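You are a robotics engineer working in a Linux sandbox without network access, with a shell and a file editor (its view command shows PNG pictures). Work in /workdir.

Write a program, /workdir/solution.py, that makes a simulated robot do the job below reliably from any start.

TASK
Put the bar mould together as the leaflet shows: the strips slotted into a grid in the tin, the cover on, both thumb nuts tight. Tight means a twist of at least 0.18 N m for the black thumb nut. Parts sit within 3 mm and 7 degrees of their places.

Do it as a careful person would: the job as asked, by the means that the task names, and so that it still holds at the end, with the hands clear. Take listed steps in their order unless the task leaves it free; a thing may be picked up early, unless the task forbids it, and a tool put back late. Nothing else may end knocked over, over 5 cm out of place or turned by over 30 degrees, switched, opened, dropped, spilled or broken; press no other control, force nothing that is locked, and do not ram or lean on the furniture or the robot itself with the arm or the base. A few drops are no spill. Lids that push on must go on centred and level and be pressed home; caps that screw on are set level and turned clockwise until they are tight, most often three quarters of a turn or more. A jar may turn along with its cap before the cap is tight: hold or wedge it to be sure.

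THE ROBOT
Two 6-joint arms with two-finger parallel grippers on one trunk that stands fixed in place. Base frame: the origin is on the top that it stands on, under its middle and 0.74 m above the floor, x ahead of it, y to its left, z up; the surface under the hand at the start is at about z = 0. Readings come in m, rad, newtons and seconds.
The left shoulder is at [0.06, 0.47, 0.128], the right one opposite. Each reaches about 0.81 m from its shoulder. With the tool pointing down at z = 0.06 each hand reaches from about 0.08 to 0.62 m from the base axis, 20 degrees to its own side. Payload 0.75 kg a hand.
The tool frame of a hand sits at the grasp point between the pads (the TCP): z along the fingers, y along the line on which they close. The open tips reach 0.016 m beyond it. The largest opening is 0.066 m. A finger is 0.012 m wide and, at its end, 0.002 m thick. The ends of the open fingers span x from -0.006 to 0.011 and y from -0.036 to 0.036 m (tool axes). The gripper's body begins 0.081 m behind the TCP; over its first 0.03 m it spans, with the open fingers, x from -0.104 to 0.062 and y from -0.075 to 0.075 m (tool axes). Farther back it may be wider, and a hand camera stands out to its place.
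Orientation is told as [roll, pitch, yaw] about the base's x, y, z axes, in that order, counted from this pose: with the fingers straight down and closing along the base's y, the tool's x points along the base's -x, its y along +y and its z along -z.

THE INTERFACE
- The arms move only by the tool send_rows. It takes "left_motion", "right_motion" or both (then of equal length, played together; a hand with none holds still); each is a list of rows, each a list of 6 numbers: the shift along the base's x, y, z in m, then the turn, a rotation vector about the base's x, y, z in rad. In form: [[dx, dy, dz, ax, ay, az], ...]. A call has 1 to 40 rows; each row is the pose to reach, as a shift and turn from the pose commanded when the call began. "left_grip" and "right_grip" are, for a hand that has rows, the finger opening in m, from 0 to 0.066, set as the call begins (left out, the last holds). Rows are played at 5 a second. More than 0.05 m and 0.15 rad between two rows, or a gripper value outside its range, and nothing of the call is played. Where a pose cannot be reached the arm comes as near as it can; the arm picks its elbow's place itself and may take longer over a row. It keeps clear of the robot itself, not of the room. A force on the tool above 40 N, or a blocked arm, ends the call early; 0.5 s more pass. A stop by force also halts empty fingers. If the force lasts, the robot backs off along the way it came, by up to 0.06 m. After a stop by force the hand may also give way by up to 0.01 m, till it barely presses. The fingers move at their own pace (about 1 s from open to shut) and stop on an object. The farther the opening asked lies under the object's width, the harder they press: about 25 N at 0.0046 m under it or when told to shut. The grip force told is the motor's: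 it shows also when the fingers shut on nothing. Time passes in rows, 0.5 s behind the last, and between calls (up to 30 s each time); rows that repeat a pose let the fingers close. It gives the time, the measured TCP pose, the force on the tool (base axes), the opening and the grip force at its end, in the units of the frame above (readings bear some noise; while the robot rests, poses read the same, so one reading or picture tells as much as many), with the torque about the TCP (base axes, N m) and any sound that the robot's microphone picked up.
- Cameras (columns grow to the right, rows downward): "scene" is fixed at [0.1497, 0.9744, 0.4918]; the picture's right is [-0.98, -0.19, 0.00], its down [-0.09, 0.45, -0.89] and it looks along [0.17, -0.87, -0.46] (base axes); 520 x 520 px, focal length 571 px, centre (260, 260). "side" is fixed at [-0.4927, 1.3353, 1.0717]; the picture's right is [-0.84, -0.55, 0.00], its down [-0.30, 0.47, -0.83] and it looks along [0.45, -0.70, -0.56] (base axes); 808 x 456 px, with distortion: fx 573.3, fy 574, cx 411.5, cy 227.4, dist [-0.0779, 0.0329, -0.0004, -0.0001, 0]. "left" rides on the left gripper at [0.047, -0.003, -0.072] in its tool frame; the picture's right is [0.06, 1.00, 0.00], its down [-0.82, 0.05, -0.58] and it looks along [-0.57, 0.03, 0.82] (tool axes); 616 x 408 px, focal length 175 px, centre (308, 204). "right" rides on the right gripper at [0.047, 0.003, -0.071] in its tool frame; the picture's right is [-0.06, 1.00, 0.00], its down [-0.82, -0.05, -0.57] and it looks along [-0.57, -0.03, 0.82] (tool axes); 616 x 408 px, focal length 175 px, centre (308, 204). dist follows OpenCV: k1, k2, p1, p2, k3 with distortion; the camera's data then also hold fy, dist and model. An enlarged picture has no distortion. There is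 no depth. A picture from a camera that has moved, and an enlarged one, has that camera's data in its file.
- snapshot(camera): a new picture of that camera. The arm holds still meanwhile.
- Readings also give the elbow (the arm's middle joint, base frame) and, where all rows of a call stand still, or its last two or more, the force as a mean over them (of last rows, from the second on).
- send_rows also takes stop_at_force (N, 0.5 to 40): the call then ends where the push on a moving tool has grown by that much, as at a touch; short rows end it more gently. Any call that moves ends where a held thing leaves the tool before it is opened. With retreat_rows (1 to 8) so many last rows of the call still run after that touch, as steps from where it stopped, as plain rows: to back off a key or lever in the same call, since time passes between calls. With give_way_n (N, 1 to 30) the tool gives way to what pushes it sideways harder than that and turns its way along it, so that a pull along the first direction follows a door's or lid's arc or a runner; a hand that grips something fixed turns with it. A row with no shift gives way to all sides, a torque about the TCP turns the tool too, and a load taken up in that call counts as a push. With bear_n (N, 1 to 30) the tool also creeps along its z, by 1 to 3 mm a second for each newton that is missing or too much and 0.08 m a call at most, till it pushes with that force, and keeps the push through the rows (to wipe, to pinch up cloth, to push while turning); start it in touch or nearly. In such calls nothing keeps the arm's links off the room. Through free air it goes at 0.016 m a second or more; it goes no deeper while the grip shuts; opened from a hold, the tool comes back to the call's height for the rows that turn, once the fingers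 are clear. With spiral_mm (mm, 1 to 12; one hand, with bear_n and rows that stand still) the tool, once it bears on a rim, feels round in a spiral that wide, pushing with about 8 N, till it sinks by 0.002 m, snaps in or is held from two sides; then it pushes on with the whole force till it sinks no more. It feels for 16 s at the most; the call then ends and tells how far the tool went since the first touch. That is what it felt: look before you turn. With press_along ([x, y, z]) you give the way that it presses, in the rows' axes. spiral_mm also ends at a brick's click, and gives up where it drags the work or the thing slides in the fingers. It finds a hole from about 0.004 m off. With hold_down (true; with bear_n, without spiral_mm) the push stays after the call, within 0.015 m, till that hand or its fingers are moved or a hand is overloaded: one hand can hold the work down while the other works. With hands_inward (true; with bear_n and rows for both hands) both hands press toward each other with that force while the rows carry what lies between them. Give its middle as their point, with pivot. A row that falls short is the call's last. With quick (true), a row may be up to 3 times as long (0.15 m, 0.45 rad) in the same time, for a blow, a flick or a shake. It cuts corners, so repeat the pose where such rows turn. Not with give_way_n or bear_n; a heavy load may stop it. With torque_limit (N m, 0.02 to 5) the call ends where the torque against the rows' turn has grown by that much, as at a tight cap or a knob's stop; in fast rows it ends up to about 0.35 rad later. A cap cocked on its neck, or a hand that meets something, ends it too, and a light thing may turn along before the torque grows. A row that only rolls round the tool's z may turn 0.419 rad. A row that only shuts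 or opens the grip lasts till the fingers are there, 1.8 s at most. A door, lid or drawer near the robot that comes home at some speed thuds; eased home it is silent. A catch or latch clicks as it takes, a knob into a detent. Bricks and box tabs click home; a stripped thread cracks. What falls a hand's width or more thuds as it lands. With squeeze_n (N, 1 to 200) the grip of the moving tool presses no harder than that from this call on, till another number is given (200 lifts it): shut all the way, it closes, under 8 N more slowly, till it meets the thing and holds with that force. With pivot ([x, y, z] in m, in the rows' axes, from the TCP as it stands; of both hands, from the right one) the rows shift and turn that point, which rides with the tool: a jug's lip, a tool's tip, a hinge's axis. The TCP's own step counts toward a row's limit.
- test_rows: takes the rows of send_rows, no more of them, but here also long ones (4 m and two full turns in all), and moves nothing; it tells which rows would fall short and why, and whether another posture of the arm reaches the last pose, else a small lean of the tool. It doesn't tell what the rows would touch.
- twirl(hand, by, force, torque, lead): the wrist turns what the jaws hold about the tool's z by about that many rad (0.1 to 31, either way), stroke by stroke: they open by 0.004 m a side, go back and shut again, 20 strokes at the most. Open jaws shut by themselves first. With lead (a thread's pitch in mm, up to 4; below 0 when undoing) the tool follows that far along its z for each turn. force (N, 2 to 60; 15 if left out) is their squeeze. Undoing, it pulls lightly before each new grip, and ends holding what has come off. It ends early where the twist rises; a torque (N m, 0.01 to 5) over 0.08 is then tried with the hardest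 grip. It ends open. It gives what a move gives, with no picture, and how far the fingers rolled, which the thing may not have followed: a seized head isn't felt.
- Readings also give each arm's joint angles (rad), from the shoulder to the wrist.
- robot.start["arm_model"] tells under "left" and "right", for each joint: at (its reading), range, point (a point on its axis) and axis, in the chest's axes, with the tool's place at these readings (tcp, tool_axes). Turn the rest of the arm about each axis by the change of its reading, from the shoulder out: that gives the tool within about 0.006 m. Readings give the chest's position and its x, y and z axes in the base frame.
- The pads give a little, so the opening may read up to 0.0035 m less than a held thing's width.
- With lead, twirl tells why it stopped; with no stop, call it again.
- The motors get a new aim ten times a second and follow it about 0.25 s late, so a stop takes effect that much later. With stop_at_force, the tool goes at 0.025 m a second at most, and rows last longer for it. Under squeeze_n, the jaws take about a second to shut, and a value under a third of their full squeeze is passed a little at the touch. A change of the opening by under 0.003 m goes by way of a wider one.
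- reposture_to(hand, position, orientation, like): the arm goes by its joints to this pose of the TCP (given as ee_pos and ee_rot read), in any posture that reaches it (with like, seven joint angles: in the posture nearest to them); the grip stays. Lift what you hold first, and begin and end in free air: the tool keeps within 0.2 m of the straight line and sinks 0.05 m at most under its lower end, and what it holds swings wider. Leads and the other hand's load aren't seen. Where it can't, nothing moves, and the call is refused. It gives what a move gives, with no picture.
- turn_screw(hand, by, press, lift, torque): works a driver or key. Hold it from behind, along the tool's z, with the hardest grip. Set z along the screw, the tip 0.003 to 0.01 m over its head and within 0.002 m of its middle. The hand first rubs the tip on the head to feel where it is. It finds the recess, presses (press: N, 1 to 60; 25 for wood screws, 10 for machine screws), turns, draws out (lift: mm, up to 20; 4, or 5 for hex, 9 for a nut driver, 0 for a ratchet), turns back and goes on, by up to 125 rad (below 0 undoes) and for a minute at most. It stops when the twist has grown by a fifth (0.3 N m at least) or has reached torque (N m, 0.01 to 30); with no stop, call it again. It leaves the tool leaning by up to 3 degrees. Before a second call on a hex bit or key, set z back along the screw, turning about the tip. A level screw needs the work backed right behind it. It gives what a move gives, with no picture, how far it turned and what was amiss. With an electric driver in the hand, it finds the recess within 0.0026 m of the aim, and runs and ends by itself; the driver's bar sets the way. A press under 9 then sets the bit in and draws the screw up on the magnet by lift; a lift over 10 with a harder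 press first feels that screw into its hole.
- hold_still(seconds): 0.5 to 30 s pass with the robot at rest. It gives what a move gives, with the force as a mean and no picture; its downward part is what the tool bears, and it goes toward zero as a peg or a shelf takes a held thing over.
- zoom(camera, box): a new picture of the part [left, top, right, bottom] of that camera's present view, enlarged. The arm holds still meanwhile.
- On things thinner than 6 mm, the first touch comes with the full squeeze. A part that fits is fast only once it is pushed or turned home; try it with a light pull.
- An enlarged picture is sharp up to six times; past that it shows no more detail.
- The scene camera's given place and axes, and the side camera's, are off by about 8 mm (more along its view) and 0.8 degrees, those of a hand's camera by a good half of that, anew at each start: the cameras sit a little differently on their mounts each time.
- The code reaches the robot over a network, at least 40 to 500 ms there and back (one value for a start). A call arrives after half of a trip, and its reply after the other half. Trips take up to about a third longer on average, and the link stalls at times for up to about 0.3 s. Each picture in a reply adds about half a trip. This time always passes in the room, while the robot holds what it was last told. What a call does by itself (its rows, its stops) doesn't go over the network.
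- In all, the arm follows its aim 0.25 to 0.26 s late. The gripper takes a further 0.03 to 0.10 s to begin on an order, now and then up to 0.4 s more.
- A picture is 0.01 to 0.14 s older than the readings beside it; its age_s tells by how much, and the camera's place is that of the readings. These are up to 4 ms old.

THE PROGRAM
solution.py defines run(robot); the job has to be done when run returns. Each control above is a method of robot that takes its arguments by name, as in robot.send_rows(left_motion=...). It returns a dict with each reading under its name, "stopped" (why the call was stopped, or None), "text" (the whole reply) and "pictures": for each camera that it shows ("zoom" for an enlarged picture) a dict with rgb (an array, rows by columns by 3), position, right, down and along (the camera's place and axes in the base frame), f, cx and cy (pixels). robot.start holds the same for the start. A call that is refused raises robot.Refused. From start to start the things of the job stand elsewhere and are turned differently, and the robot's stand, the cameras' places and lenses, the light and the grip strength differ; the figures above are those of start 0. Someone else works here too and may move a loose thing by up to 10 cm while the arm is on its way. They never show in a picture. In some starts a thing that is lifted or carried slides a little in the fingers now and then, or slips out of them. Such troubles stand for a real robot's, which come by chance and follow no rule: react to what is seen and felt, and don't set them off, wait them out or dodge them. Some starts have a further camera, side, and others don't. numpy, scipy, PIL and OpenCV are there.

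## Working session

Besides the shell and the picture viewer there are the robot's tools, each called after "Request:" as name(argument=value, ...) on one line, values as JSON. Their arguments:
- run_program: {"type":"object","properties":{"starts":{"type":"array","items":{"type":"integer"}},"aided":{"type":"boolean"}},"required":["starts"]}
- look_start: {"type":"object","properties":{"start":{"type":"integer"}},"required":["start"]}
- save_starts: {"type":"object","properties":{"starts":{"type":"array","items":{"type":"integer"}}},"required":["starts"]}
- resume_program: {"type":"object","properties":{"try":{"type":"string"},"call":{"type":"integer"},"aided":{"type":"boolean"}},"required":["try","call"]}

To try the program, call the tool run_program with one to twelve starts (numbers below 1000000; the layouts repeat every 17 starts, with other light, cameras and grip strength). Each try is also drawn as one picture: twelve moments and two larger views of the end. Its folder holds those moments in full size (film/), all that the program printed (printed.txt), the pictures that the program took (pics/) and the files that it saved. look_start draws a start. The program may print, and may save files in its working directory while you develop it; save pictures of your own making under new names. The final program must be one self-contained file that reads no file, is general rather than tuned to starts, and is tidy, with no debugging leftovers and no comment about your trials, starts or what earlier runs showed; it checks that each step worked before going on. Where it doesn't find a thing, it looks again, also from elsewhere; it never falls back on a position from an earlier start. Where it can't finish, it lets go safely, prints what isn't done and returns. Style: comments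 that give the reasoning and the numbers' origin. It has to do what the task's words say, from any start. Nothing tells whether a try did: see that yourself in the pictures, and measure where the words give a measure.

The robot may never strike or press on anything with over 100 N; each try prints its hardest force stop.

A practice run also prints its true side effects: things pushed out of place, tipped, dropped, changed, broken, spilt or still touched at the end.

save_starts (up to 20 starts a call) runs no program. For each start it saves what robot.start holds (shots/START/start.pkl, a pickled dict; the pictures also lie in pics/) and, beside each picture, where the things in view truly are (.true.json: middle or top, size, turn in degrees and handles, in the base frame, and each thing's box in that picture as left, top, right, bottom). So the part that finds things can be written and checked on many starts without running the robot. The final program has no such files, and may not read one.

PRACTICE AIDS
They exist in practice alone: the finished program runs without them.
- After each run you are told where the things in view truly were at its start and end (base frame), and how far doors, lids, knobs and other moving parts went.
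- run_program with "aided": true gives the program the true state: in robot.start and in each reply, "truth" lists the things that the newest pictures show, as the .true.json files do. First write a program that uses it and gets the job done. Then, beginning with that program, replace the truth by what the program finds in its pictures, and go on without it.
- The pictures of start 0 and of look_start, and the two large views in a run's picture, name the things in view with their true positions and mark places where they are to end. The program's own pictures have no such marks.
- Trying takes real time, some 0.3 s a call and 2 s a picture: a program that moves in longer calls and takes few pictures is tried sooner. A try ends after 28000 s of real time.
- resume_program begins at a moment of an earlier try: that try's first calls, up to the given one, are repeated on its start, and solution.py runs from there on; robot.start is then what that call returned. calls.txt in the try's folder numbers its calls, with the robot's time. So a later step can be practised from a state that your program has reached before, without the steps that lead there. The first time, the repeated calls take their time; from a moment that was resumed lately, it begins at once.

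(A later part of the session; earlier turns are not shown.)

```bash
cd /workdir && cat src/60_table.py src/65_loose.py
```

```text
# ---------------------------------------------------------------- the table, seen from above

CELL = 2 * MM
PLACES = np.mgrid[-0.1:0.7:CELL, -0.7:0.7:CELL].transpose(1, 2, 0)


def read_map(values, points):
    cells = (points[:, :2] - PLACES[0, 0]) / CELL
    return ndimage.map_coordinates(values, cells.T, order=1, mode="nearest")


def footprint(pose, half):
    """Which cells lie under a rectangle."""
    return np.all(np.abs((PLACES - pose[:2, 3]) @ upright((0, 0, 0), heading(pose))[:2, :2]) < half, -1)


def beside(edges, distance):
    return edges[:, :2] + distance * edges[:, 6:8]


class Table:
    """Maps made of the pictures that the empty hands took from high up."""

    def __init__(self):
        self.views = []

    def add(self, arm, picture):
        self.views = self.views[-20:] + [(arm, arm.angles, picture)]

    def maps(self, height):
        """How grey, how black and how taken each place is at that height, from 0 to 1.

        The newest picture counts, up to 45 degrees from straight down. Its greyest twentieth
        gives the colour cast. The table is about 0.4 redder than that and wood 0.6; wood and
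        tape are also yellower than the table, by 0.07 or more."""
        maps = np.multiply.outer([0.6, 0, 0.5], np.ones(PLACES.shape[:2])).astype(np.float32)
        for arm, angles, picture in self.views:
            camera = arm.camera(angles)
            rows, columns = np.nonzero(norm(PLACES - camera[:2, 3], axis=-1) < camera[2, 3] - height)
            points = np.c_[PLACES[rows, columns], np.full(len(rows), height)]
            pixels = picture.project(carry(inv(camera), points))
            shown = picture.inside(pixels)
            column, row = pixels[shown].round().astype(int).T
            smooth = cv2.GaussianBlur(picture.rgb, (0, 0), 1)
            rgb = smooth[row, column]
            grey = np.clip(1 - (redness(rgb) - np.percentile(redness(smooth), 5)) / 0.6, 0, 1)
            if np.any(grey < 0.6):
                yellow = np.log(rgb + 12) @ [-1, 2, -1]
                wood = yellow > np.percentile(yellow[grey < 0.6], 25) + 0.07
                black = grey * np.clip((180 - rgb.mean(1)) / 50, 0, 1)
                maps[:, rows[shown], columns[shown]] = grey, black, (grey > 0.77) | wood
        return maps

    def match(self, shape, welcome):
        """The pose at which a shape is most grey (or black) inside and least grey around."""
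        grey, black = (fft.rfft2(cv2.GaussianBlur(values, (0, 0), 1))
                       for values in self.maps(shape.height)[:2])

        def mean_at(points, yaw):
            kernel = np.zeros(PLACES.shape[:2], np.float32)
            cells = np.round(-points @ spin([0, 0, -yaw])[:2, :2] / CELL).astype(int)
            np.add.at(kernel, tuple(cells.T), 1 / len(points))
            return fft.rfft2(kernel)

        best, pose = shape.least, None
        for yaw in shape.yaws:
            score = welcome * fft.irfft2((black if shape.black else grey) * mean_at(shape.inside, yaw)
                                         - grey * mean_at(shape.outside, yaw))
            if score.max() > best:
                best = score.max()
                pose = upright([*PLACES.reshape(-1, 2)[score.argmax()], shape.origin], yaw)
        return pose

    def heights(self, things):
        """How high things may stand. What is none of these, or was not seen, is taken to rise
        steeply from its outline, which is on the safe side for the leaflet and the pillars."""
        taken = self.maps(0.0)[2] > 0
        known = np.zeros(taken.shape)
        for thing, height in things:
            taken &= ~footprint(thing.pose(), thing.half + 10 * MM)     # with its smear
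            known = np.maximum(known, height * footprint(thing.pose(), thing.half))
        taken = ndimage.binary_closing(ndimage.binary_opening(taken, iterations=2), iterations=3)
        unknown = taken * 0.02 + 4 * CELL * ndimage.distance_transform_edt(taken)
        return ndimage.maximum_filter(np.maximum(known, unknown), 5)


def clash(heights, points):
    """How deep these points lie in things, in centimetres added up; no point counts over 3."""
    return np.clip((read_map(heights, points) - np.maximum(points[:, 2], 0)) / 0.01, 0, 3).sum()


class Shape:
    """What Table.match looks for: points inside and around an outline at some height."""

    def __init__(self, inside, outside, height, origin, turn, least, black=False):
        self.inside, self.outside = np.vstack(inside), np.vstack(outside)
        self.height, self.origin, self.least, self.black = height, origin, least, black
        self.yaws = np.arange(0, turn, 3) * DEG


def plate_shape(edges, height):
    return Shape([beside(edges, -5 * MM), beside(edges, -10 * MM)],
                 [beside(edges, 6 * MM), beside(edges, 12 * MM)], height, height, 180, 0.25)


def rack_slot(number):
    """Where a strip stands in the rack's frame: the three long ones first."""
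    return frame([0, (3.5 - number) * RACK_PITCH, 0])


def rack_shape():
    """Grey bars, with wood between them and beyond their ends."""
    inside, outside = [], []
    for number, length in enumerate([LONG] * 3 + [SHORT] * 5):
        bar = np.arange(-length / 2, length / 2, 4 * MM)[1:, None] * [1, 0]
        ends = [[way * (length / 2 + beyond * MM), 0] for way in SIGNS for beyond in (8, 12, 16)]
        middle = rack_slot(number)[:2, 3]
        inside.append(middle + bar)
        outside += [middle + ends] + [middle + bar + [0, way * RACK_PITCH / 2] for way in SIGNS]
    return Shape(inside, outside, RACK_TOP - 8 * MM, RACK_TOP, 360, 0.1)


def nut_shape():
    def rings(*radii):
        return [circle(0, radius * MM, DARK, 24)[:, :2] for radius in radii]

    return Shape(rings(6, 10), rings(20, 24), 10 * MM, 0, 1, 0.25, black=True)
# ---------------------------------------------------------------- the parts, as the hands use them

HALF_TURNS = (0, np.pi)


def pinch(point, yaw=0.0, lean=0.0):
    """The hand pose that has the fingertips at this point; their middle is 3.5 mm off the axis."""
    return hand_pose(point, yaw, lean) @ frame([-3.5 * MM, 0, -FINGERTIP])


def hand_hull(opening):
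    """Points on the fingers and on the underside of the gripper's body (tool frame)."""
    fingers = [corner + share * (above - corner) for side in SIGNS for share in (0, 0.3, 0.6, 1)
               for corner, above in finger_corners(opening, side)[[[1, 0], [2, 3]], :]]
    body = np.mgrid[-104:62:5j, -75:75:5j, -81:-81:1j].reshape(3, -1).T * MM
    return np.vstack([fingers, body])


class Part(Thing):
    """Something to pick up and seat. Each kind says:

    grips     (dislike, hand pose in its frame)     seats    its poses in the tin's frame
    opening   to come down over it                  release  to let go of it
    widths    what the shut fingers may read        probes   the points that must meet the tin
    steps     heights over the seat: just clear of it, just in, and so on, to pressed home
    aside     from where the tin is seen past it    within   how well the probes are aimed
    unseen    how far it may have slid down in the fingers without the camera telling
    play      how far from its seat it may settle
    """

    aside, within, unseen = (0, 0, 0), 0.8 * MM, 0
    play = doubt(1.5, 1.5, 2, 1, 1, 0.5)

    def miss(self, place):
        """How far each probe is from where it would be at that place."""
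        return carry(self.pose(), self.probes) - carry(place, self.probes)

    def slides(self):
        """The ways in which it may shift in the fingers: down, and swinging about the pads."""
        hand = inv(self.local())
        pads, axis = carry(hand, [0, 0, FINGERTIP - 6 * MM]), hand[:3, 1]
        return np.vstack([np.diag(doubt(0.2, 0.2, 2, 0.4, 0.4, 0.2)),
                          np.r_[np.cross(pads, axis), axis] * 2 * DEG])


class Strip(Part):
    opening, release, widths = 20 * MM, 12 * MM, (0.5 * MM, 4 * MM)
    steps, unseen = np.array([33, 22, 10, -2]) * MM, 5 * MM

    def __init__(self, belief, number):
        length = LONG if number < 3 else SHORT
        super().__init__(belief, f"strip {number + 1}", strip_edges(length), (length / 2, MM))
        self.probes = [[way * length / 2, 0, -STRIP_HIGH] for way in SIGNS]
        if length == LONG:
            seat = upright([0, (1 - number) * PITCH, SEATED])
            # The lean shows the tin's end; next to the arm's base only an end can be had.
            holds = ((0, 20), (0, 0), (48, 0), (72, 0), (72, -20), (68, -32))
        else:
            seat = upright([(number - 5) * PITCH, 0, SEATED], np.pi / 2)
            holds = ((16, 0),)      # between two long strips, so that the fingers fit into a cell
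        self.seats = [seat @ upright((0, 0, 0), yaw) for yaw in HALF_TURNS]
        self.grips = [(rank, upright((0, 0, 0), yaw) @ pinch([-off * MM, 0, -12 * MM], 0, lean * DEG))
                      for rank, (off, lean) in enumerate(holds) for yaw in HALF_TURNS]


class Cover(Part):
    opening, release, widths = 40 * MM, 40 * MM, (11 * MM, 18 * MM)
    steps = np.array([STUD_HIGH + 3 * MM, 11 * MM, -4 * MM])
    probes = [[way * STUD, 0, -PLATE] for way in SIGNS]
    seats = [upright([0, 0, PLATE], yaw) for yaw in HALF_TURNS]
    grips = [(abs(lean) / 8, pinch([0, 0, HANDLE_TOP - 16 * MM], yaw, lean * DEG))
             for lean in (0, -12, 12, -24) for yaw in HALF_TURNS]
    aside = (-60 * MM, 30 * MM, 0)

    def __init__(self, belief):
        super().__init__(belief, "the cover", cover_edges(), COVER_HALF,
                         plate_shape(box_edges(COVER_HALF, 0, PLATE, METAL), PLATE))


class Nut(Part):
    opening, release, widths = 42 * MM, 42 * MM, (23 * MM, 28.5 * MM)
    steps = np.array([STUD_HIGH - PLATE - THREAD + 3 * MM, -1.5 * MM])
    probes, within, play = [[0, 0, 0]], 0.6 * MM, doubt(0.3, 0.3, 1, 0.5, 0.5, 0.1)
    # The pads lie on the lobes, 10 mm up, and the tool's axis goes through the nut's middle.
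    grips = [(abs(lean) / 5, hand_pose([0, 0, 10 * MM], yaw * DEG, lean * DEG)
              @ frame([0, 0, 6 * MM - FINGERTIP])) for lean in (0, -20, 20) for yaw in range(0, 360, 15)]

    def __init__(self, belief, number):
        super().__init__(belief, f"thumb nut {number + 1}", nut_edges(), [NUT_WIDE / 2] * 2,
                         nut_shape())
        self.seats = [upright([SIGNS[number] * STUD, 0, PLATE + THREAD], yaw * DEG)
                      for yaw in range(0, 360, 30)]
```

```bash
cd /workdir && cat src/70_job.py; cat dev/wrap.py dev/resume.py; cat t tmp/ed.py tmp/lib.py
```

```text
# ---------------------------------------------------------------- the job

LOOKOUTS = ((0.33, 0.17), (0.33, 0.43), (0.16, 0.25), (0.3, -0.05), (0.4, -0.2), (0.2, -0.25),
            (0.45, 0.1), (0.18, 0.08), (0.33, -0.43))       # places on the table to look at
GUESSED = doubt(8, 8, 25, 5, 5, 3)      # a match in the maps, as the camera has it
ON_TABLE = doubt(40, 40, 0.4, 0.1, 0.1, 10)
JOSTLED = doubt(0.4, 0.4, 0, 0, 0, 0.15)        # the tin has a millimetre of play in its nest
TOLERANCE = 2.5 * MM
WOUND = 2.8                     # the wrist's reading at the start of a stroke
TIGHT = 0.3                     # N m; 0.18 is asked, and the wrist's friction may read as 0.1


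class Job:
    def __init__(self, robot):
        self.belief = belief = Belief()
        self.arms = [Arm(robot, side, belief) for side in ("left", "right")]
        self.near = self.landmark = self.held = None
        self.table, self.lookouts = Table(), -1
        self.tin = Thing(belief, "the tin", tin_edges(), NEST_HALF, plate_shape(tin_edges(), RIM))
        self.strips = [Strip(belief, number) for number in range(8)]
        self.cover = Cover(belief)
        self.nuts = [Nut(belief, number) for number in range(2)]
        self.rack = Thing(belief, "the rack", np.vstack(
            [placed(rack_slot(number), strip.edges) for number, strip in enumerate(self.strips)]),
            RACK_HALF, rack_shape())

    # ---- looking

    def use(self, arm):
        """One arm works at a time; the other waits high up on its own side."""
        for other in self.arms:
            if other is not arm and norm(gap(other.pose(), other.home)[:3]) > 0.06:
                other.travel(other.home)

    def survey(self, point, arm=None):
        """Add a picture from over this place to the maps."""
        if arm is None:
            arm = min(self.arms, key=lambda arm: arm.distance(point) - 0.1 * (arm is self.near))
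            if self.landmark and not arm.calibrated:    # the tin ties the two arms together
                self.survey(self.tin.pose()[:3, 3], arm)
        self.use(arm)
        outward = (point[:2] - arm.shoulder[:2]) / arm.distance(point)
        # The camera looks ahead of the hand; keep within reach and off the trunk's pole.
        x, y = arm.shoulder[:2] + outward * np.clip(arm.distance(point) - 0.04, 0.24, 0.48)
        arm.travel(hand_pose([max(x, 0.2), y, 0.22], np.arctan2(outward[1], outward[0])), WIDE_OPEN)
        picture = arm.look()
        self.table.add(arm, picture)
        if self.landmark:
            arm.see(picture, self.landmark, least=0.7)
        return arm, picture

    def find(self, thing):
        """Look at the best match in the maps from above and fit it; else look from elsewhere."""
        for _ in range(2):
            welcome = np.ones(PLACES.shape[:2])
            if self.landmark:   # the other job's kit lies farther off
                welcome = np.exp(-norm(PLACES - self.tin.pose()[:2, 3], axis=-1) ** 2) \
                    * ~footprint(self.tin.pose(), NEST_HALF)
            for _ in LOOKOUTS:
                for _ in range(3):
                    guess = self.table.match(thing.shape, welcome)
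                    if guess is None:
                        break
                    arm, picture = self.survey(guess[:3, 3])
                    again = self.table.match(thing.shape, welcome * footprint(guess, 0.04))
                    if again is not None:
                        thing.put(again, ON_TABLE)
                        if arm.see(picture, thing, least=0.65, guessed=GUESSED):
                            return arm
                        welcome = welcome * (1 - 0.5 * footprint(again, 0.03))
                self.lookouts += 1
                self.survey(np.array(LOOKOUTS[self.lookouts % len(LOOKOUTS)]))
        raise Trouble(f"{thing.name} was not found")

    def set_up(self):
        """Find the tin, learn the arm's errors by looking at it from several sides, find the rack."""
        self.find(self.tin)
        self.landmark, middle = self.tin, self.tin.pose()[:3, 3]
        self.near = arm = min(self.arms, key=lambda arm: arm.distance(middle))
        self.use(arm)
        for yaw, lean, height in ((0, 0, 0.09), (90, 20, 0.1), (-60, 15, 0.12)):
            arm.travel(hand_pose(middle + [0, 0, height], np.sign(arm.shoulder[1]) * yaw * DEG,
                                 lean * DEG), WIDE_OPEN)
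            arm.see(arm.look(), self.tin)
        self.find(self.rack)
        for number, strip in enumerate(self.strips):
            strip.put(self.rack.pose() @ rack_slot(number), doubt(1.5, 1, 0.5, 1, 0.2, 0.4), self.rack)

    # ---- planning

    def heights(self, part):
        return self.table.heights([(self.tin, RIM + STUD_HIGH), (self.rack, RACK_TOP), (part, 0)])

    def plan(self, arm, part, places):
        """The best grip, and the best of the places, that the arm gets through with."""
        heights = None if isinstance(part, Strip) else self.heights(part)

        def dislike(hand):
            if not arm.reaches(hand):
                return np.inf
            wrist = abs(arm.posture(hand)[5])
            return 0.3 * wrist + (heights is not None and clash(heights, carry(hand, hand_hull(part.opening))))

        self.use(arm)
        options = [(rank + dislike(part.pose() @ grip), grip) for rank, grip in part.grips]
        for cost, grip in sorted(options, key=lambda option: option[0]):
            if cost < np.inf and arm.can(part.pose() @ grip):
                ends = [(rank + dislike(pose @ grip), pose, place) for rank, pose, place in places]
                for cost, pose, place in sorted(ends, key=lambda end: end[0])[:4]:
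                    if cost < np.inf and arm.can(part.pose() @ grip, pose @ grip):
                        return grip, place
        return None

    def bare_places(self, part):
        """Free places on the table from which the near arm could take the part, best first."""
        heights, start = self.heights(part), part.pose()
        area = np.mgrid[-1:1:17j, -1:1:9j, 0:0:1j].reshape(3, -1).T * np.r_[part.half + 12 * MM, 0]
        turns = range(-90, 91, 15) if part is self.cover else [0]
        places = []
        for x, y in np.mgrid[0.16:0.42:0.02, -0.2:0.2:0.02].reshape(2, -1).T:
            for turn in turns:
                pose = upright([x, y, part.shape.origin], heading(start) + turn * DEG)
                if self.near.distance(pose[:3, 3]) < 0.64 and not clash(heights, carry(pose, area)):
                    way = sum(clash(heights, carry(raised(shifted(start, gap(start, pose) * share), 0.09), area))
                              for share in (0.25, 0.5, 0.75))
                    stretch = max(arm.distance(pose[:3, 3]) for arm in self.arms)
                    places.append((50 * stretch + abs(turn) / 90 + way, pose, pose))
        places.sort(key=lambda place: place[0])
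        return list(islice((place for place in places
                            if any(self.near.reaches(place[1] @ grip) for _, grip in part.grips)), 12))

    # ---- handling

    def pick(self, arm, part, grip):
        """Come down on the part, looking on the way, since someone may have moved it."""
        arm.travel(raised(part.pose() @ grip, 85 * MM), part.opening)
        for height, step in ((28 * MM, 15 * MM), (0, 5 * MM), (None, None)):
            self.belief.fade(part, 1, doubt(0.5, 0.5, 0, 0, 0, 0.2))
            if not arm.see(arm.look(), part, least=0.5):
                raise Trouble(f"{part.name} is not where it was")
            if step:
                arm.go(raised(part.pose() @ grip, height), step)
        arm.grip(0)
        self.held, self.came_from = part, (part.pose(), part.carrier)
        # The pads draw the part into their plane; within it the part stays as it stood.
        off = untwist(inv(arm.pose()) @ part.pose() @ grip) * [1, 0, 1, 0, 1, 0]
        part.put(arm.pose() @ twist(off) @ inv(grip), doubt(0.4, 0.4, 0.4, 0.4, 0.4, 0.5), arm)
        if part is self.cover:      # a quarter of a kilogram
            self.belief.renew(arm.load, [0.015] * 4 + [0])
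        arm.go(raised(arm.pose(), 28 * MM), step=8 * MM)
        arm.go(aloft(arm.pose()))
        self.check_hold(arm, part)

    def check_hold(self, arm, part):
        """See how the part lies in the fingers now, and the tin beyond it."""
        if not part.widths[0] < arm.opening < part.widths[1]:
            raise Trouble(f"{part.name} is not in the fingers")
        picture = arm.look()
        if not part.unseen:
            self.belief.fade(part, 1, part.slides())
            arm.see(picture, part, least=0.4)
            arm.hide(picture, part)
        arm.see(picture, self.landmark, least=0.5)

    def lower(self, arm, part, place, aside, within):
        """Bring the held part over place() and down into it, step by step.

        The camera is least sure along its own view, so that is where new attempts are made."""
        def target(height):
            return shifted(place(), nudge * along + [0, 0, height])

        def goal(height):
            return target(height) @ inv(part.local())

        clear, *steps = part.steps
        along = np.cross((place() @ inv(part.local()))[:3, 1], [0, 0, 1])
        for nudge in np.array([0, 0, 2, -2]) * MM:
            arm.travel(shifted(goal(clear + 25 * MM), aside))
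            self.check_hold(arm, part)
            arm.go(goal(clear + 20 * MM))
            for _ in range(3):
                arm.approach(goal(clear), carry(part.local(), part.probes), within)
                self.check_hold(arm, part)
                if norm(part.miss(target(clear)) * [1, 1, 0.4], axis=1).max() < 2 * within:
                    break
            for height in steps:
                arm.go(goal(height), step=3 * MM, touching=True)
                lag = part.miss(target(max(height, 0)))[:, 2].mean()
                if lag > 4 * MM + part.unseen * (height < 0):
                    break
            else:
                return
            arm.go(raised(arm.pose(), clear + 10 * MM - height - lag), step=5 * MM)
            self.belief.fade(self.tin, 1, JOSTLED)
        raise Trouble(f"{part.name} does not go in")

    def let_go(self, arm, part, pose, carrier=None):
        arm.grip(part.release)
        self.belief.renew(arm.load, [0] * 5)
        self.held = None
        part.put(pose, part.play, carrier)
        arm.go(raised(arm.pose(), 30 * MM), step=8 * MM)

    def relay(self, part):
        """The far arm brings a part to where the near arm reaches it."""
        arm = next(arm for arm in self.arms if arm is not self.near)
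        for lookout in ((0.3, 0.03), (0.22, -0.1)):
            self.survey(np.array(lookout))
        plan = self.plan(arm, part, self.bare_places(part))
        if plan is None:
            raise Trouble(f"no arm gets {part.name} to the tin")
        grip, place = plan
        self.pick(arm, part, grip)
        self.lower(arm, part, lambda: place, (0, 0, 0), 3 * MM)
        self.let_go(arm, part, place)
        self.survey(place[:3, 3])

    def seat(self, part):
        arm, tin = self.near, self.tin
        for _ in range(3):
            if part.shape:
                self.find(part)
            plan = self.plan(arm, part, [(0, tin.pose() @ seat, seat) for seat in part.seats])
            if plan or not part.shape:
                break
            self.relay(part)
        if not plan:
            raise Trouble(f"no arm gets {part.name} to the tin")
        grip, seat = plan
        self.pick(arm, part, grip)
        self.lower(arm, part, lambda: tin.pose() @ seat, part.aside, part.within)
        self.let_go(arm, part, tin.pose() @ seat, tin)
        self.belief.fade(tin, 1, JOSTLED)
        arm.go(raised(arm.pose(), 40 * MM))
        picture = arm.look()
        if part is self.cover:
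            self.landmark = part
        else:
            arm.see(picture, self.landmark)
        if part.shape and not (arm.see(picture, part)
                               and norm(part.miss(tin.pose() @ seat), axis=1).max() < TOLERANCE):
            raise Trouble(f"{part.name} does not sit in its place")

    def height_on_stud(self, nut):
        """Look at the nut, and tell how high it still is over the cover."""
        self.belief.fade(self.tin, 1, JOSTLED)
        self.belief.fade(nut, 1, doubt(0, 0, 0.7, 0, 0, 0))
        picture = self.near.look()
        self.near.see(picture, self.cover)
        if not self.near.see(picture, nut):
            raise Trouble(f"{nut.name} is not on its stud")
        return nut.local()[2, 3] - PLATE

    def tighten(self, nut):
        """Run the nut down lightly and fast; do the last turns slowly, with the hardest grip."""
        def around():
            return hand_pose(nut.pose()[:3, 3] + [0, 0, 4 * MM + FINGERTIP],
                             heading(arm.pose() @ frame(axes=FINGERS_DOWN)))

        arm, firm = self.near, False
        arm.travel(hand_pose(nut.pose()[:3, 3] + [0, 0, 70 * MM]), nut.opening)
        self.height_on_stud(nut)
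        arm.go(around(), step=8 * MM)
        for stroke in range(20):
            arm.roll(WOUND, 0.3)
            height = self.height_on_stud(nut)
            for _ in range(3):
                if np.abs(gap(around(), arm.pose()) / [1.5, 1.5, 1.5, 30, 30, 1e3]).max() > MM:
                    arm.go(around(), step=5 * MM)
            firm = firm or stroke >= 5 or height < 1.5 * LEAD
            arm.grip(0, 200 if firm else 15)
            if not nut.widths[0] < arm.opening < nut.widths[1]:
                raise Trouble(f"{nut.name} is not in the fingers")
            tight = False
            if not firm:
                firm = arm.roll(-WOUND, 0.3, LEAD * WOUND / np.pi, torque_limit=0.22)
            elif arm.roll(WOUND - 2.7, 0.07, torque_limit=0.22):
                tight = arm.wind_up(TIGHT)
            arm.grip(nut.release)
            if tight:
                arm.go(raised(arm.pose(), 30 * MM), step=8 * MM)
                if self.height_on_stud(nut) > TOLERANCE:
                    raise Trouble(f"{nut.name} jams on its stud")
                return
        raise Trouble(f"{nut.name} does not get tight")

    # ---- when a step has not worked

    def back_off(self):
        for arm in self.arms:
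            if arm.pose()[2, 3] < TRAVEL:
                arm.go(aloft(arm.pose()), step=8 * MM)

    def recover(self):
        """Get both hands empty and clear. What is still held goes back to where it came from."""
        self.back_off()
        part = self.held
        if part:
            arm, (pose, carrier) = part.carrier, self.came_from
            if part.widths[0] < arm.opening < part.widths[1]:
                self.lower(arm, part, lambda: pose, (0, 0, 0), part.within)
            self.let_go(arm, part, pose, carrier)
            self.back_off()

    def insist(self, step, part):
        for _ in range(5):
            try:
                return step(part)
            except Trouble as trouble:
                print(trouble)
                self.recover()
                if part.carrier is self.tin and step != self.tighten:
                    raise
        raise Trouble("five attempts failed")


def run(robot):
    job = Job(robot)
    steps = [(job.seat, part, "in its place") for part in (*job.strips, job.cover, *job.nuts)] \
        + [(job.tighten, nut, "tight") for nut in job.nuts]
    try:
        job.set_up()
        while steps:
            step, part, state = steps[0]
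            job.insist(step, part)
            print(part.name, "is", steps.pop(0)[2])
    except Trouble as trouble:
        print(f"Stopped: {trouble}. Not done:", ", ".join(f"{part.name} {state}" for _, part, state in steps))
    job.use(None)
import pickle,time,traceback,os
np.set_printoptions(precision=2,suppress=True,linewidth=200)
LOG=[];OUT=open('trace.txt','w');OVER=[]
def say(*a): print('#%d'%(len(LOG)-1),*a,file=OUT,flush=True)
class Rec:
    def __init__(s,robot): s.r=robot; s.start=robot.start; s.Refused=robot.Refused; s.truth=[]; s.clock=0; s.keep('start',{},robot.start)
    def keep(s,name,kw,r):
        d={k:v for k,v in r.items() if k!='pictures'}
        d['pictures']={c:{k:v for k,v in p.items() if k!='rgb'} for c,p in r.get('pictures',{}).items()}
        LOG.append((name,kw,d))
        s.clock=r.get('clock',s.clock)
        if r.get('truth'): s.truth=r['truth']
        if r.get('stopped'): say('STOPPED',name,r['stopped'])
        odd=[l for l in r.get('text','').split('\n') if not l.startswith(('clock','left_','right_','chest','left joints','right joints','taken','1.5','stopped')) and 'times; it has' not in l and l.strip() and 'every row' not in l]
        if odd and name!='start': say('TEXT',name,' | '.join(odd)[:600])
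    def __getattr__(s,name):
        def f(**kw):
            r=getattr(s.r,name)(**kw); s.keep(name,kw,r); return r
        return f
def _draw(picture,E,T,good):
    if not hasattr(picture,'marks'): picture.marks=[];picture.call=len(LOG)-1;OVER.append(picture)
    picture.marks.append((picture.project(carry(T,outline(E,inv(T)[:3,3])[:,:3])),good))
def _flush(keep=0):
    while len(OVER)>keep:
        p=OVER.pop(0);im=np.clip(p.rgb,0,255).astype(np.uint8)
        for px,good in p.marks:
            for u,g in zip(px,good):
                if abs(u).max()<4000: cv2.circle(im,tuple(int(x) for x in u*16),12,(0,255,0) if g else (255,0,0),-1,cv2.LINE_AA,4)
        cv2.imwrite('ov%04d.jpg'%p.call,im[:,:,::-1],[1,92])
_Fit=Fit.__init__;LAST=[None]
def _Fit2(s,*a): _Fit(s,*a);LAST[0]=s
Fit.__init__=_Fit2
def true_of(robot,thing):
    key={'st':'slotted','th':'thumb'}.get(thing.name[:2]) if not thing.name.startswith('the ') else {'the cover':'cover','the tin':'tin'}.get(thing.name)
    if not key or not robot.truth: return ''
    c=carry(thing.pose(),[0,0,{'slotted':-.015,'thumb':.008,'cover':.014,'tin':-.009}[key]])
    T=[t for t in robot.truth if key in t['name'] and (key!='tin' or 'cover' not in t['name'])]
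    if not T: return ''
    t=min(T,key=lambda t:norm(t['centre']-c))
    return 'TRUE-B %s yaw %.1f tilt %s/%.1f'%(((t['centre']-c)*1000).round(1),(t['yaw']-heading(thing.pose())/DEG+90)%180-90,t['tilt'],np.arccos(min(thing.pose()[2,2],1))/DEG)
_see=Arm.see
def _see2(s,picture,thing,*a,**k):
    ok=_see(s,picture,thing,*a,**k);f=LAST[0];E=thing.edges
    cr=E[:,9]==CREASE
    say('see',s.side[0],thing.name,'OK' if ok else 'NO','%d/%d'%(f.good.sum(),f.shown.sum()),'cr %d/%d'%(f.good[cr].sum(),f.shown[cr].sum()) if cr.any() else '','HELD' if thing.carrier is s else '','tw',(f.twist*1000).round(1),'st',(s.belief[thing]*1000).round(1),true_of(s.robot,thing))
    _draw(picture,E,f.pose,f.good);_flush(1);return ok
Arm.see=_see2
def _trace(cls,name,show=lambda r:r):
    f=getattr(cls,name)
    def g(s,*a,**k):
        if cls is Job: say('>>>',name,*[x.name for x in a if isinstance(x,Thing)],'clock',s.arms[0].robot.clock)
        r=f(s,*a,**k)
        if show: say(name,'->',show(r))
        return r
    setattr(cls,name,g)
_p=lambda P:None if P is None else ((P[:3,3]*1000).round(1),round(heading(P)/DEG))
_trace(Arm,'can');_trace(Table,'match',_p);_trace(Job,'plan',lambda r:r and (_p(r[0]),np.arccos(-r[0][2,2]).round(2),_p(r[1])));_trace(Job,'bare_places',lambda r:[(round(x[0],1),_p(x[1])) for x in r[:4]])
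for _n in ('find','pick','lower','let_go','relay','tighten','recover'): _trace(Job,_n,None)
_roll=Arm.roll
def _roll2(s,*a,**k):
    p=s.pose();r=_roll(s,*a,**k);say('roll',a,k,r,'q6 %.2f'%s.angles[5],'w',s.opening,'T',s.reply[s.side+'_torque'],'moved',gap(p,s.pose())[:3]*1000,[t['yaw'] for t in s.robot.truth if 'thumb' in t['name']]);return r
Arm.roll=_roll2
_seat=Job.insist
def _seat2(s,step,part):
    checkpoint(s,('' if step==s.seat else 'tighten_')+part.name.replace(' ','_'));return _seat(s,step,part)
Job.insist=_seat2
_hold=Job.check_hold
def _hold2(s,arm,part):
    _hold(s,arm,part)
    if part.unseen: say('held',part.name,true_of(arm.robot,part))
Job.check_hold=_hold2
_T=Trouble.__init__
def _T2(s,*a):
    _T(s,*a)
    if 'does not reach' not in a[0]: say('TROUBLE',*a)
Trouble.__init__=_T2
_go=Arm.go
def _go2(s,goal,*a,**k):
    r=_go(s,goal,*a,**k);say('go',s.side[0],goal[:3,3]*1000,'off',gap(goal,s.pose())*1000,'F',s.reply[s.side+'_force'],'w',s.opening);return r
Arm.go=_go2
_grip=Arm.grip
def _grip2(s,o,*a,**k):
    r=_grip(s,o,*a,**k);say('grip',s.side[0],o,'w',s.opening,s.reply[s.side+'_finger_force']);return r
Arm.grip=_grip2
def tr(robot,name):
    for t in robot.truth:
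        if name in t['name']: say('   truth',t['name'],t['centre'],t['yaw'],t['tilt'],t['foot_top_z'])
_run=globals().get('run')
def run(robot):
    robot=Rec(robot);t0=time.time()
    try: (globals().get('experiment') or _run)(robot)
    except Exception:
        say(traceback.format_exc());print(traceback.format_exc()[-700:])
    finally:
        _flush();pickle.dump(LOG,open('log.pkl','wb'));print('calls',len(LOG),'real %.0f'%(time.time()-t0))
class _P(pickle.Pickler):
    def persistent_id(s,o):
        if isinstance(o,Rec): return 'robot'
        if isinstance(o,type) and globals().get(o.__name__) is o and o.__name__ in('Job','Arm','Belief','Thing','Chain','Strip','Cover','Nut','Part','Table','Shape','Picture'): return o.__name__
def checkpoint(job,name):
    import copy,gzip
    views=job.table.views;small=[]
    for a,q,p in views:
        p=copy.copy(p);p.rgb=cv2.imencode('.jpg',p.rgb.astype(np.uint8),[1,95])[1];p.hidden=cv2.imencode('.png',p.hidden)[1];p.__dict__.pop('marks',0);small.append((a,q,p))
    job.table.views=small
    with open('ck_%s.pkl'%name,'wb') as f: _P(f).dump((job,len(LOG)-1))
    job.table.views=views;say('CHECKPOINT',name)
def restore(robot,path):
    class U(pickle.Unpickler):
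        def persistent_load(s,i): return robot if i=='robot' else globals()[i]
    job=U(open(path,'rb')).load()[0]
    for a,q,p in job.table.views: p.rgb=cv2.imdecode(p.rgb,1).astype(np.float32);p.hidden=cv2.imdecode(p.hidden,0)
    return job

def experiment(robot):
    import glob
    src=open('/workdir/tmp/resume.txt').read().split() if False else RESUME
    job=restore(robot,'/workdir/runs/%s/ck_%s.pkl'%tuple(src))
    for a in job.arms: a.take(robot.start)
    steps=[(job.seat,p) for p in (*job.strips,job.cover,*job.nuts)]+[(job.tighten,n) for n in job.nuts]
    names=[('' if s==job.seat else 'tighten_')+p.name.replace(' ','_') for s,p in steps]
    try:
        for s,p in steps[names.index(src[1]):]:
            job.insist(s,p);print(p.name,'ok')
    except Trouble as t: print('Stopped',t)
    job.use(None)
#!/bin/bash
# t RUN START from to [grep]: compact trace
awk -v a="$3" -v b="$4" '$0~a{p=1} p&&b!=""&&$0~b{exit} p' /workdir/runs/$1_start$2/trace.txt | grep -E "${5:-.}" | sed -E 's/array//g; s/np.float64//g; s/ +/ /g; s/\[ /[/g; s/ \]/]/g; s/thumb //; s/the commanded pose is now the measured one//' | cut -c1-${W:-170}
def sub(f,a,b,n=1):
    f='/workdir/'+(f if '/' in f else 'src/'+[x for x in __import__('os').listdir('/workdir/src') if x.startswith(f)][0])
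    s=open(f).read();assert s.count(a)>=1,(f,a);assert n==0 or s.count(a)==1,('many',f,a);open(f,'w').write(s.replace(a,b))
def between(f,a,b,new):
    f='/workdir/'+(f if '/' in f else 'src/'+[x for x in __import__('os').listdir('/workdir/src') if x.startswith(f)][0])
    s=open(f).read();i=s.index(a);j=s.index(b,i) if b else len(s);open(f,'w').write(s[:i]+new+s[j:])
exec(open('/workdir/dev/lib.py').read().replace("os.path.dirname(os.path.dirname(os.path.abspath(__file__)))","'/workdir'"))
```

```bash
cd /workdir && ./t 024 206 'pick strip 6' 'pick strip 7' 'held|TROUBLE|>>>|grip|see' | head -70
```

```text
#181 >>> pick strip 6 clock 305.6
#184 see l strip 6 OK 42/42 cr 2/2 tw [0.8 0.7 0.6 0.1 1.2 -0.3] st [0.7 0.6 0.2 0. 0.6 -0.3] TRUE-B [-0.1 -5.7 -0.1] yaw -0.6 tilt 0/0.0
#186 see l strip 6 OK 42/42 cr 2/2 tw [-0.3 -0.1 0.7 -0.3 1.7 -0.1] st [0.5 0.5 0.5 0. 1.3 -0.4] TRUE-B [-0.2 -5.5 -0.4] yaw -0.6 tilt 0/0.1
#188 see l strip 6 OK 35/35 cr 1/1 tw [0.3 0.2 -0. -0.1 0.1 -0.4] st [0.7 0.7 0.5 0. 1.3 -0.7] TRUE-B [-0. -5.8 -0.4] yaw -0.6 tilt 0/0.1
#189 grip l 0 w 0.0016 30.2
#192 see l the tin NO 0/0 tw [0. 0. 0. 0. 0. 0.] st [3.2 -3.9 0.1 -1. 0.5 -39.3] 
#192 held strip 6 TRUE-B [-0.3 -6.3 0.1] yaw -0.8 tilt 1/0.5
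#192 >>> lower strip 6 clock 327.3
#195 see l the tin OK 119/129 tw [-0.2 0. 0.1 0.9 -0.9 -0.1] st [3.2 -4. 0.1 -0.9 0.5 -39.1] TRUE-B [-3.8 -4.4 -0.1] yaw -0.8 tilt 0/0.1
#195 held strip 6 TRUE-B [-2.3 -4.3 -1.3] yaw -0.5 tilt 0/0.4
#207 see l the tin OK 82/92 tw [0.1 0.1 0. 1.7 0.9 1.3] st [3.2 -3.9 0.1 -0.9 0.5 -39.] TRUE-B [-3.7 -4.4 -0.1] yaw -0.8 tilt 0/0.1
#207 held strip 6 TRUE-B [-2.2 -4.5 -0.3] yaw 0.0 tilt 1/0.2
#212 see l the tin OK 118/129 tw [-0.3 -0.1 0. 0.3 -1. -1.1] st [3.1 -4. 0.1 -0.8 0.4 -39.5] TRUE-B [-3.9 -4.3 -0.1] yaw -0.7 tilt 0/0.1
#212 held strip 6 TRUE-B [-1.5 -5. 2.9] yaw -0.7 tilt 10/0.2
#218 see l the tin OK 89/95 tw [-0.1 -0. 0. 0.6 1.6 0.6] st [3. -4. 0.1 -0.8 0.5 -39.4] TRUE-B [-3.9 -4.2 -0.1] yaw -0.7 tilt 0/0.1
#218 held strip 6 TRUE-B [-1.5 -4.8 2.6] yaw -0.6 tilt 10/0.2
#223 see l the tin OK 119/129 tw [-0.3 0.1 -0.2 0.3 -0.9 -0.8] st [2.9 -4. 0.1 -0.8 0.4 -39.8] TRUE-B [-3.9 -4.1 -0.1] yaw -0.7 tilt 0/0.1
#223 held strip 6 TRUE-B [-1.4 -4.8 3.1] yaw -0.8 tilt 10/0.7
#233 see l the tin OK 88/95 tw [0.2 -0.4 0.2 0.1 0.6 0.3] st [3.1 -4.3 0.1 -0.9 0.4 -39.4] TRUE-B [-4.1 -4.3 -0.1] yaw -0.7 tilt 0/0.1
#233 held strip 6 TRUE-B [-1.4 -4.9 2.6] yaw -0.6 tilt 10/0.4
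#238 see l the tin OK 117/127 tw [0.1 0. -0.2 0.8 -1.7 0.8] st [3.1 -4.2 0.1 -0.9 0.4 -38.9] TRUE-B [-4.1 -4.3 -0.1] yaw -0.8 tilt 0/0.1
#238 held strip 6 TRUE-B [-1.5 -4.6 3.4] yaw -0.7 tilt 10/0.4
#250 see l the tin OK 96/104 tw [-0.2 0.3 0.1 0.7 1.9 -0.1] st [3. -4.1 0.1 -0.8 0.4 -39.] TRUE-B [-3.9 -4.2 -0.1] yaw -0.8 tilt 0/0.1
#250 held strip 6 TRUE-B [-1.2 -5.2 2.7] yaw -0.6 tilt 10/0.3
#253 TROUBLE strip 6 does not go in
#253 >>> recover clock 430.3
#254 >>> lower strip 6 clock 432.7
#257 see l the tin NO 0/0 tw [0. 0. 0. 0. 0. 0.] st [3. -4.1 0.1 -0.8 0.4 -39.] 
#257 held strip 6 TRUE-B [0.2 -7.3 2.9] yaw -0.8 tilt 10/0.2
#263 see l the tin NO 0/0 tw [0. 0. 0. 0. 0. 0.] st [3. -4.1 0.1 -0.8 0.4 -39.] 
#263 held strip 6 TRUE-B [0.1 -6.6 3.5] yaw -0.6 tilt 10/0.2
#266 >>> let_go strip 6 the rack clock 455.4
#267 grip l 0.012 w 0.0124 0.1
#269 >>> plan strip 6 clock 462.2
#271 >>> pick strip 6 clock 462.2
#273 see l strip 6 OK 42/42 cr 2/2 tw [-3.4 -0.6 5.8 -0.1 26.5 3.1] st [-2.8 -0.5 5.3 0.1 24. 2.9] TRUE-B [-0. -5.5 -0.7] yaw -0.7 tilt 5/1.5
#275 see l strip 6 OK 42/42 cr 2/2 tw [-0.4 0.1 0.5 -0.1 2.3 0.6] st [-3.2 -0.4 5.6 0.1 26.1 3.5] TRUE-B [0.1 -5.1 -1.1] yaw -0.7 tilt 5/1.6
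#277 see l strip 6 OK 36/36 cr 1/1 tw [-0.2 0.2 -0. -0.1 0.2 0.7] st [-3.3 -0.3 5.6 0.1 26.4 4.1] TRUE-B [0.2 -4.8 -1.1] yaw -0.8 tilt 5/1.6
#278 grip l 0 w 0.0015 29.8
#281 see l the tin NO 1/5 tw [0.3 0. -0.3 0.2 -0.6 0.2] st [2.7 -4.4 0. -0.9 0.6 -39.6] 
#281 held strip 6 TRUE-B [-0.1 -4.5 -0.9] yaw -0.6 tilt 5/1.8
#281 >>> lower strip 6 clock 476.2
#284 see l the tin OK 118/129 tw [-0.5 0.2 0. 0.4 -0.6 -1.1] st [2.6 -4.5 0. -0.9 0.6 -39.8] TRUE-B [-4.3 -3.9 -0.] yaw -0.7 tilt 0/0.1
#284 held strip 6 TRUE-B [-4.1 -4.9 -1.9] yaw 0.2 tilt 4/0.3
#294 see l the tin OK 95/101 tw [-0.2 -0.1 0.2 0.1 1.1 -0.3] st [2.6 -4.5 0. -0.9 0.6 -39.8] TRUE-B [-4.4 -3.9 -0.] yaw -0.7 tilt 0/0.1
#294 held strip 6 TRUE-B [-4.7 -4.1 -2.2] yaw 0.3 tilt 3/0.2
#297 >>> let_go strip 6 the tin clock 506.0
#298 grip l 0.012 w 0.0123 0.0
#301 see l the tin OK 136/141 tw [0.2 -0.2 -0.4 1.1 -1.2 0.2] st [2.7 -4.6 0. -0.8 0.6 -39.7] TRUE-B [-4.5 -3.9 -0.] yaw -0.7 tilt 0/0.1
#301 >>> plan strip 7 clock 511.1
```

```bash
cd /workdir && ./t 024 206 'pick strip 6' 'TROUBLE' | head -90
```

```text
#181 >>> pick strip 6 clock 305.6
#182 go l [360.34 107.61 125.] off [1.29 -1.33 2.24 -1.83 -4.28 10.11] F [0.5, -0.8, -5.3] w 0.0205
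#183 go l [421.58 417.35 123.31] off [0.64 -1.76 6.18 -13.05 7.53 1.92] F [1.4, -1.0, -1.6] w 0.0205
#184 see l strip 6 OK 42/42 cr 2/2 tw [0.8 0.7 0.6 0.1 1.2 -0.3] st [0.7 0.6 0.2 0. 0.6 -0.3] TRUE-B [-0.1 -5.7 -0.1] yaw -0.6 tilt 0/0.0
#185 go l [420.95 418.16 66.56] off [1.99 0.85 1.07 -2.65 3.01 -3.14] F [0.5, 0.0, 3.0] w 0.0205
#186 see l strip 6 OK 42/42 cr 2/2 tw [-0.3 -0.1 0.7 -0.3 1.7 -0.1] st [0.5 0.5 0.5 0. 1.3 -0.4] TRUE-B [-0.2 -5.5 -0.4] yaw -0.6 tilt 0/0.1
#187 go l [421.09 418.05 38.86] off [-1.04 1.97 -1.79 0.16 3.12 -2.46] F [0.5, -0.6, 3.6] w 0.0205
#188 see l strip 6 OK 35/35 cr 1/1 tw [0.3 0.2 -0. -0.1 0.1 -0.4] st [0.7 0.7 0.5 0. 1.3 -0.7] TRUE-B [-0. -5.8 -0.4] yaw -0.6 tilt 0/0.1
#189 grip l 0 w 0.0016 30.2
#190 go l [420.54 420.26 64.74] off [-1.67 0.4 -3.31 6.79 8.17 3.03] F [0.5, 0.1, -5.8] w 0.0016
#191 go l [418.87 420.66 125.] off [0.53 0.08 1.19 -0.32 -1.04 2.02] F [1.3, -0.3, -5.0] w 0.0016
#192 see l the tin NO 0/0 tw [0. 0. 0. 0. 0. 0.] st [3.2 -3.9 0.1 -1. 0.5 -39.3] 
#192 held strip 6 TRUE-B [-0.3 -6.3 0.1] yaw -0.8 tilt 1/0.5
#192 >>> lower strip 6 clock 327.3
#193 go l [357.3 139.21 125.] off [-0.63 -2.83 2.54 2.77 -1.86 -1.53] F [-7.0, 8.5, -2.7] w 0.0016
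#194 go l [357.3 139.21 100.45] off [0.29 -2.32 2.25 -5.16 -3.35 -3.88] F [0.9, -1.6, 3.5] w 0.0016
#195 see l the tin OK 119/129 tw [-0.2 0. 0.1 0.9 -0.9 -0.1] st [3.2 -4. 0.1 -0.9 0.5 -39.1] TRUE-B [-3.8 -4.4 -0.1] yaw -0.8 tilt 0/0.1
#195 held strip 6 TRUE-B [-2.3 -4.3 -1.3] yaw -0.5 tilt 0/0.4
#196 go l [357.37 139.21 95.46] off [0.4 -0.38 -0.05 1.36 1.99 -0.3] F [0.4, -0.5, 3.9] w 0.0016
#197 go l [364.09 145.35 87.48] off [0. 0.63 -2.05 -0.31 5.41 -0.42] F [1.5, -1.9, 3.6] w 0.0016
#198 go l [357.37 139.21 78.46] off [1.29 2.29 -3.34 1.83 1.62 7.92] F [3.8, -2.9, 5.2] w 0.0016
#199 go l [364.09 145.35 87.48] off [-1.41 -0.76 -3.35 10.8 2.51 -3.57] F [-0.3, -0.4, -5.2] w 0.0016
#200 go l [357.37 139.21 75.46] off [-1.18 -1.26 0.81 3.06 -3.1 1.82] F [1.1, -0.8, 3.8] w 0.0016
#201 go l [364.09 145.35 87.48] off [0.09 0.91 -1.67 7.06 1.46 0.59] F [2.2, -2.9, -5.3] w 0.0016
#202 go l [357.37 139.21 75.46] off [0.74 0.91 0.48 -0.64 -0.34 0.41] F [1.5, -1.6, 3.3] w 0.0016
#203 go l [364.09 145.35 87.48] off [-1.11 1.3 -4.25 5.31 2.48 -3.23] F [0.6, -1.3, -6.4] w 0.0016
#204 go l [357.37 139.21 75.46] off [-0.72 0.98 -0.4 2.36 3.28 -4.92] F [-0.5, 0.1, 2.7] w 0.0016
#205 go l [364.09 145.35 87.48] off [-0.19 0.23 -2.97 7.62 -0.1 -2.16] F [0.4, -0.1, -6.5] w 0.0016
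#206 go l [357.37 139.21 75.46] off [0.16 0.04 -1.87 -0.58 -1.28 4.87] F [1.1, -0.4, 3.1] w 0.0016
#207 see l the tin OK 82/92 tw [0.1 0.1 0. 1.7 0.9 1.3] st [3.2 -3.9 0.1 -0.9 0.5 -39.] TRUE-B [-3.7 -4.4 -0.1] yaw -0.8 tilt 0/0.1
#207 held strip 6 TRUE-B [-2.2 -4.5 -0.3] yaw 0.0 tilt 1/0.2
#208 go l [357.29 139.17 64.46] off [-0.06 -0.99 3.21 -2.61 -4.36 1.7] F [-0.3, 0.1, 6.2] w 0.0016
#209 go l [357.29 139.17 52.46] off [0.43 -1.31 7.93 -6.57 -7.24 -1.85] F [-1.0, 1.4, 18.6] w 0.0016
#210 go l [357.72 137.87 85.36] off [0.65 -0.06 -4.45 4. 5.68 0.04] F [0.8, -1.3, -6.1] w 0.0016
#211 go l [357.29 139.17 100.46] off [0.52 -0.64 1.96 -2.68 -1.21 -1.48] F [0.9, -0.5, -6.0] w 0.0016
#212 see l the tin OK 118/129 tw [-0.3 -0.1 0. 0.3 -1. -1.1] st [3.1 -4. 0.1 -0.8 0.4 -39.5] TRUE-B [-3.9 -4.3 -0.1] yaw -0.7 tilt 0/0.1
#212 held strip 6 TRUE-B [-1.5 -5. 2.9] yaw -0.7 tilt 10/0.2
#213 go l [357.44 139.09 95.47] off [0.93 -0.11 4.94 -4.38 -6.62 0.53] F [0.9, -2.2, 4.5] w 0.0016
#214 go l [364.16 145.24 87.49] off [-0.38 -0.18 0.82 -0.24 -1.98 2.9] F [0.0, 0.3, 2.2] w 0.0016
#215 go l [357.44 139.09 78.47] off [0.52 0.86 -0.26 6.39 0.46 3.38] F [0.7, 0.2, 3.0] w 0.0016
#216 go l [364.16 145.24 87.49] off [-0.35 0.45 -3.59 2.76 4.18 2.71] F [3.2, -4.0, -3.7] w 0.0016
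#217 go l [357.44 139.09 75.47] off [0.5 0.35 -0.69 1.49 -2.01 -2.27] F [0.1, -0.4, 2.8] w 0.0016
#218 see l the tin OK 89/95 tw [-0.1 -0. 0. 0.6 1.6 0.6] st [3. -4. 0.1 -0.8 0.5 -39.4] TRUE-B [-3.9 -4.2 -0.1] yaw -0.7 tilt 0/0.1
#218 held strip 6 TRUE-B [-1.5 -4.8 2.6] yaw -0.6 tilt 10/0.2
#219 go l [357.41 139.05 64.47] off [0.32 -0.83 -0.1 0.14 -3.19 -3.36] F [1.0, -1.3, 3.8] w 0.0016
#220 go l [357.41 139.05 52.47] off [0.71 -0.92 8.31 -15.36 -13.01 -0.32] F [0.0, 1.0, 18.6] w 0.0016
#221 go l [358.13 138.13 85.27] off [0.21 -0.43 -4.72 6.46 7.73 0.66] F [1.0, -0.1, -6.3] w 0.0016
#222 go l [359.41 139.07 100.47] off [0.13 -0.63 1.47 -10.23 -6.13 0.08] F [0.0, -1.3, -5.5] w 0.0016
#223 see l the tin OK 119/129 tw [-0.3 0.1 -0.2 0.3 -0.9 -0.8] st [2.9 -4. 0.1 -0.8 0.4 -39.8] TRUE-B [-3.9 -4.1 -0.1] yaw -0.7 tilt 0/0.1
#223 held strip 6 TRUE-B [-1.4 -4.8 3.1] yaw -0.8 tilt 10/0.7
#224 go l [359.44 138.94 95.46] off [0.86 -0.07 7.04 -8.04 -8.32 -0.1] F [-3.4, 3.3, -0.4] w 0.0016
#225 go l [366.15 145.12 87.49] off [-0.29 0.01 0.16 -6.47 -0.75 -0.83] F [1.4, -1.4, 2.7] w 0.0016
#226 go l [359.44 138.94 78.46] off [0.64 0.5 -1.7 3.7 -4.77 5.51] F [0.3, -1.0, 4.1] w 0.0016
#227 go l [366.15 145.12 87.49] off [0.12 0.64 -3.02 6.47 6.05 -2.69] F [0.6, -1.5, -5.4] w 0.0016
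#228 go l [359.44 138.94 75.46] off [0.41 0.77 0.36 3.16 6.64 -4.81] F [0.2, -1.4, 3.5] w 0.0016
#229 go l [366.15 145.12 87.49] off [-0.62 -0.06 -4.51 1.41 8.99 2.6] F [1.9, -2.1, -6.1] w 0.0016
#230 go l [359.44 138.94 75.46] off [0.59 0.48 -0.01 0.45 2.24 4.84] F [0.7, -0.2, 3.6] w 0.0016
#231 go l [366.15 145.12 87.49] off [-0.58 0.42 -2.87 2.58 3.83 -1.24] F [3.7, -4.3, -3.9] w 0.0016
#232 go l [359.44 138.94 75.46] off [-0.53 -0.19 -0.55 -1.83 -6.15 -1.63] F [-1.1, 3.4, 2.5] w 0.0016
#233 see l the tin OK 88/95 tw [0.2 -0.4 0.2 0.1 0.6 0.3] st [3.1 -4.3 0.1 -0.9 0.4 -39.4] TRUE-B [-4.1 -4.3 -0.1] yaw -0.7 tilt 0/0.1
#233 held strip 6 TRUE-B [-1.4 -4.9 2.6] yaw -0.6 tilt 10/0.4
#234 go l [359.65 139.12 64.47] off [-0.26 -1.15 0.28 -0.15 -3.23 -4.13] F [0.2, -0.7, 3.9] w 0.0016
#235 go l [359.65 139.12 52.47] off [-0.01 -1.32 8.32 -8.29 -9.76 -3.22] F [0.1, 0.2, 18.3] w 0.0016
#236 go l [359.64 137.8 85.33] off [-0.15 0.18 -4.4 6.8 6.09 0.37] F [0.6, -1.1, -5.9] w 0.0016
#237 go l [355.65 139.07 100.47] off [0.22 0.33 0.18 -2.78 -4.95 0.43] F [-0.1, -0.6, -6.4] w 0.0016
#238 see l the tin OK 117/127 tw [0.1 0. -0.2 0.8 -1.7 0.8] st [3.1 -4.2 0.1 -0.9 0.4 -38.9] TRUE-B [-4.1 -4.3 -0.1] yaw -0.8 tilt 0/0.1
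#238 held strip 6 TRUE-B [-1.5 -4.6 3.4] yaw -0.7 tilt 10/0.4
#239 go l [355.62 139.11 95.46] off [0.33 -1.63 5.44 -12.34 -9.01 -0.73] F [-0.1, -0.8, 3.8] w 0.0016
#240 go l [362.35 145.22 87.49] off [-1.67 -0.74 -0.27 0.3 1.83 -0.99] F [-4.3, 4.2, 0.6] w 0.0016
#241 go l [355.62 139.11 78.46] off [0.91 0.97 1.34 -1.73 0.54 4.1] F [0.6, -0.8, 4.2] w 0.0016
#242 go l [362.35 145.22 87.49] off [-0.72 -0.3 -2.3 7.14 7.73 -4.87] F [-0.2, 0.0, -5.9] w 0.0016
#243 go l [355.62 139.11 75.46] off [-1.07 -0.66 -1.27 7.49 3.6 0.98] F [0.9, -1.5, 3.3] w 0.0016
#244 go l [362.35 145.22 87.49] off [-0.98 0.61 -3.57 4.22 2.47 -1.35] F [1.2, -1.6, -5.8] w 0.0016
#245 go l [355.62 139.11 75.46] off [0.05 1.01 -0.2 3.14 -0.97 1.16] F [-0.7, 1.7, 2.5] w 0.0016
#246 go l [362.35 145.22 87.49] off [-0.04 0.13 -2.87 5.37 1.15 0.4] F [-0.3, -1.0, -5.2] w 0.0016
#247 go l [355.62 139.11 75.46] off [1.4 -0.03 0.81 0.04 -2.27 -0.92] F [1.1, -0.9, 4.5] w 0.0016
#248 go l [362.35 145.22 87.49] off [0.47 -0.01 -3.72 4.4 7.15 -0.19] F [0.8, -1.2, -5.5] w 0.0016
#249 go l [355.62 139.11 75.46] off [-0.1 -0.2 1.29 -5.63 -0.64 -2.44] F [1.6, -0.9, 3.6] w 0.0016
#250 see l the tin OK 96/104 tw [-0.2 0.3 0.1 0.7 1.9 -0.1] st [3. -4.1 0.1 -0.8 0.4 -39.] TRUE-B [-3.9 -4.2 -0.1] yaw -0.8 tilt 0/0.1
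#250 held strip 6 TRUE-B [-1.2 -5.2 2.7] yaw -0.6 tilt 10/0.3
#251 go l [355.48 139. 64.47] off [0.38 -0.38 0.17 -5.32 -1.55 -4.98] F [1.7, -1.4, 2.3] w 0.0016
#252 go l [355.48 139. 52.47] off [0.89 -1.04 7.73 -10.38 -5.96 -5.02] F [-3.6, 3.5, 16.7] w 0.0016
#253 go l [356.37 137.96 85.38] off [-0.87 1.01 -3.6 7.03 6.49 2.68] F [2.7, -2.9, -4.6] w 0.0016
```

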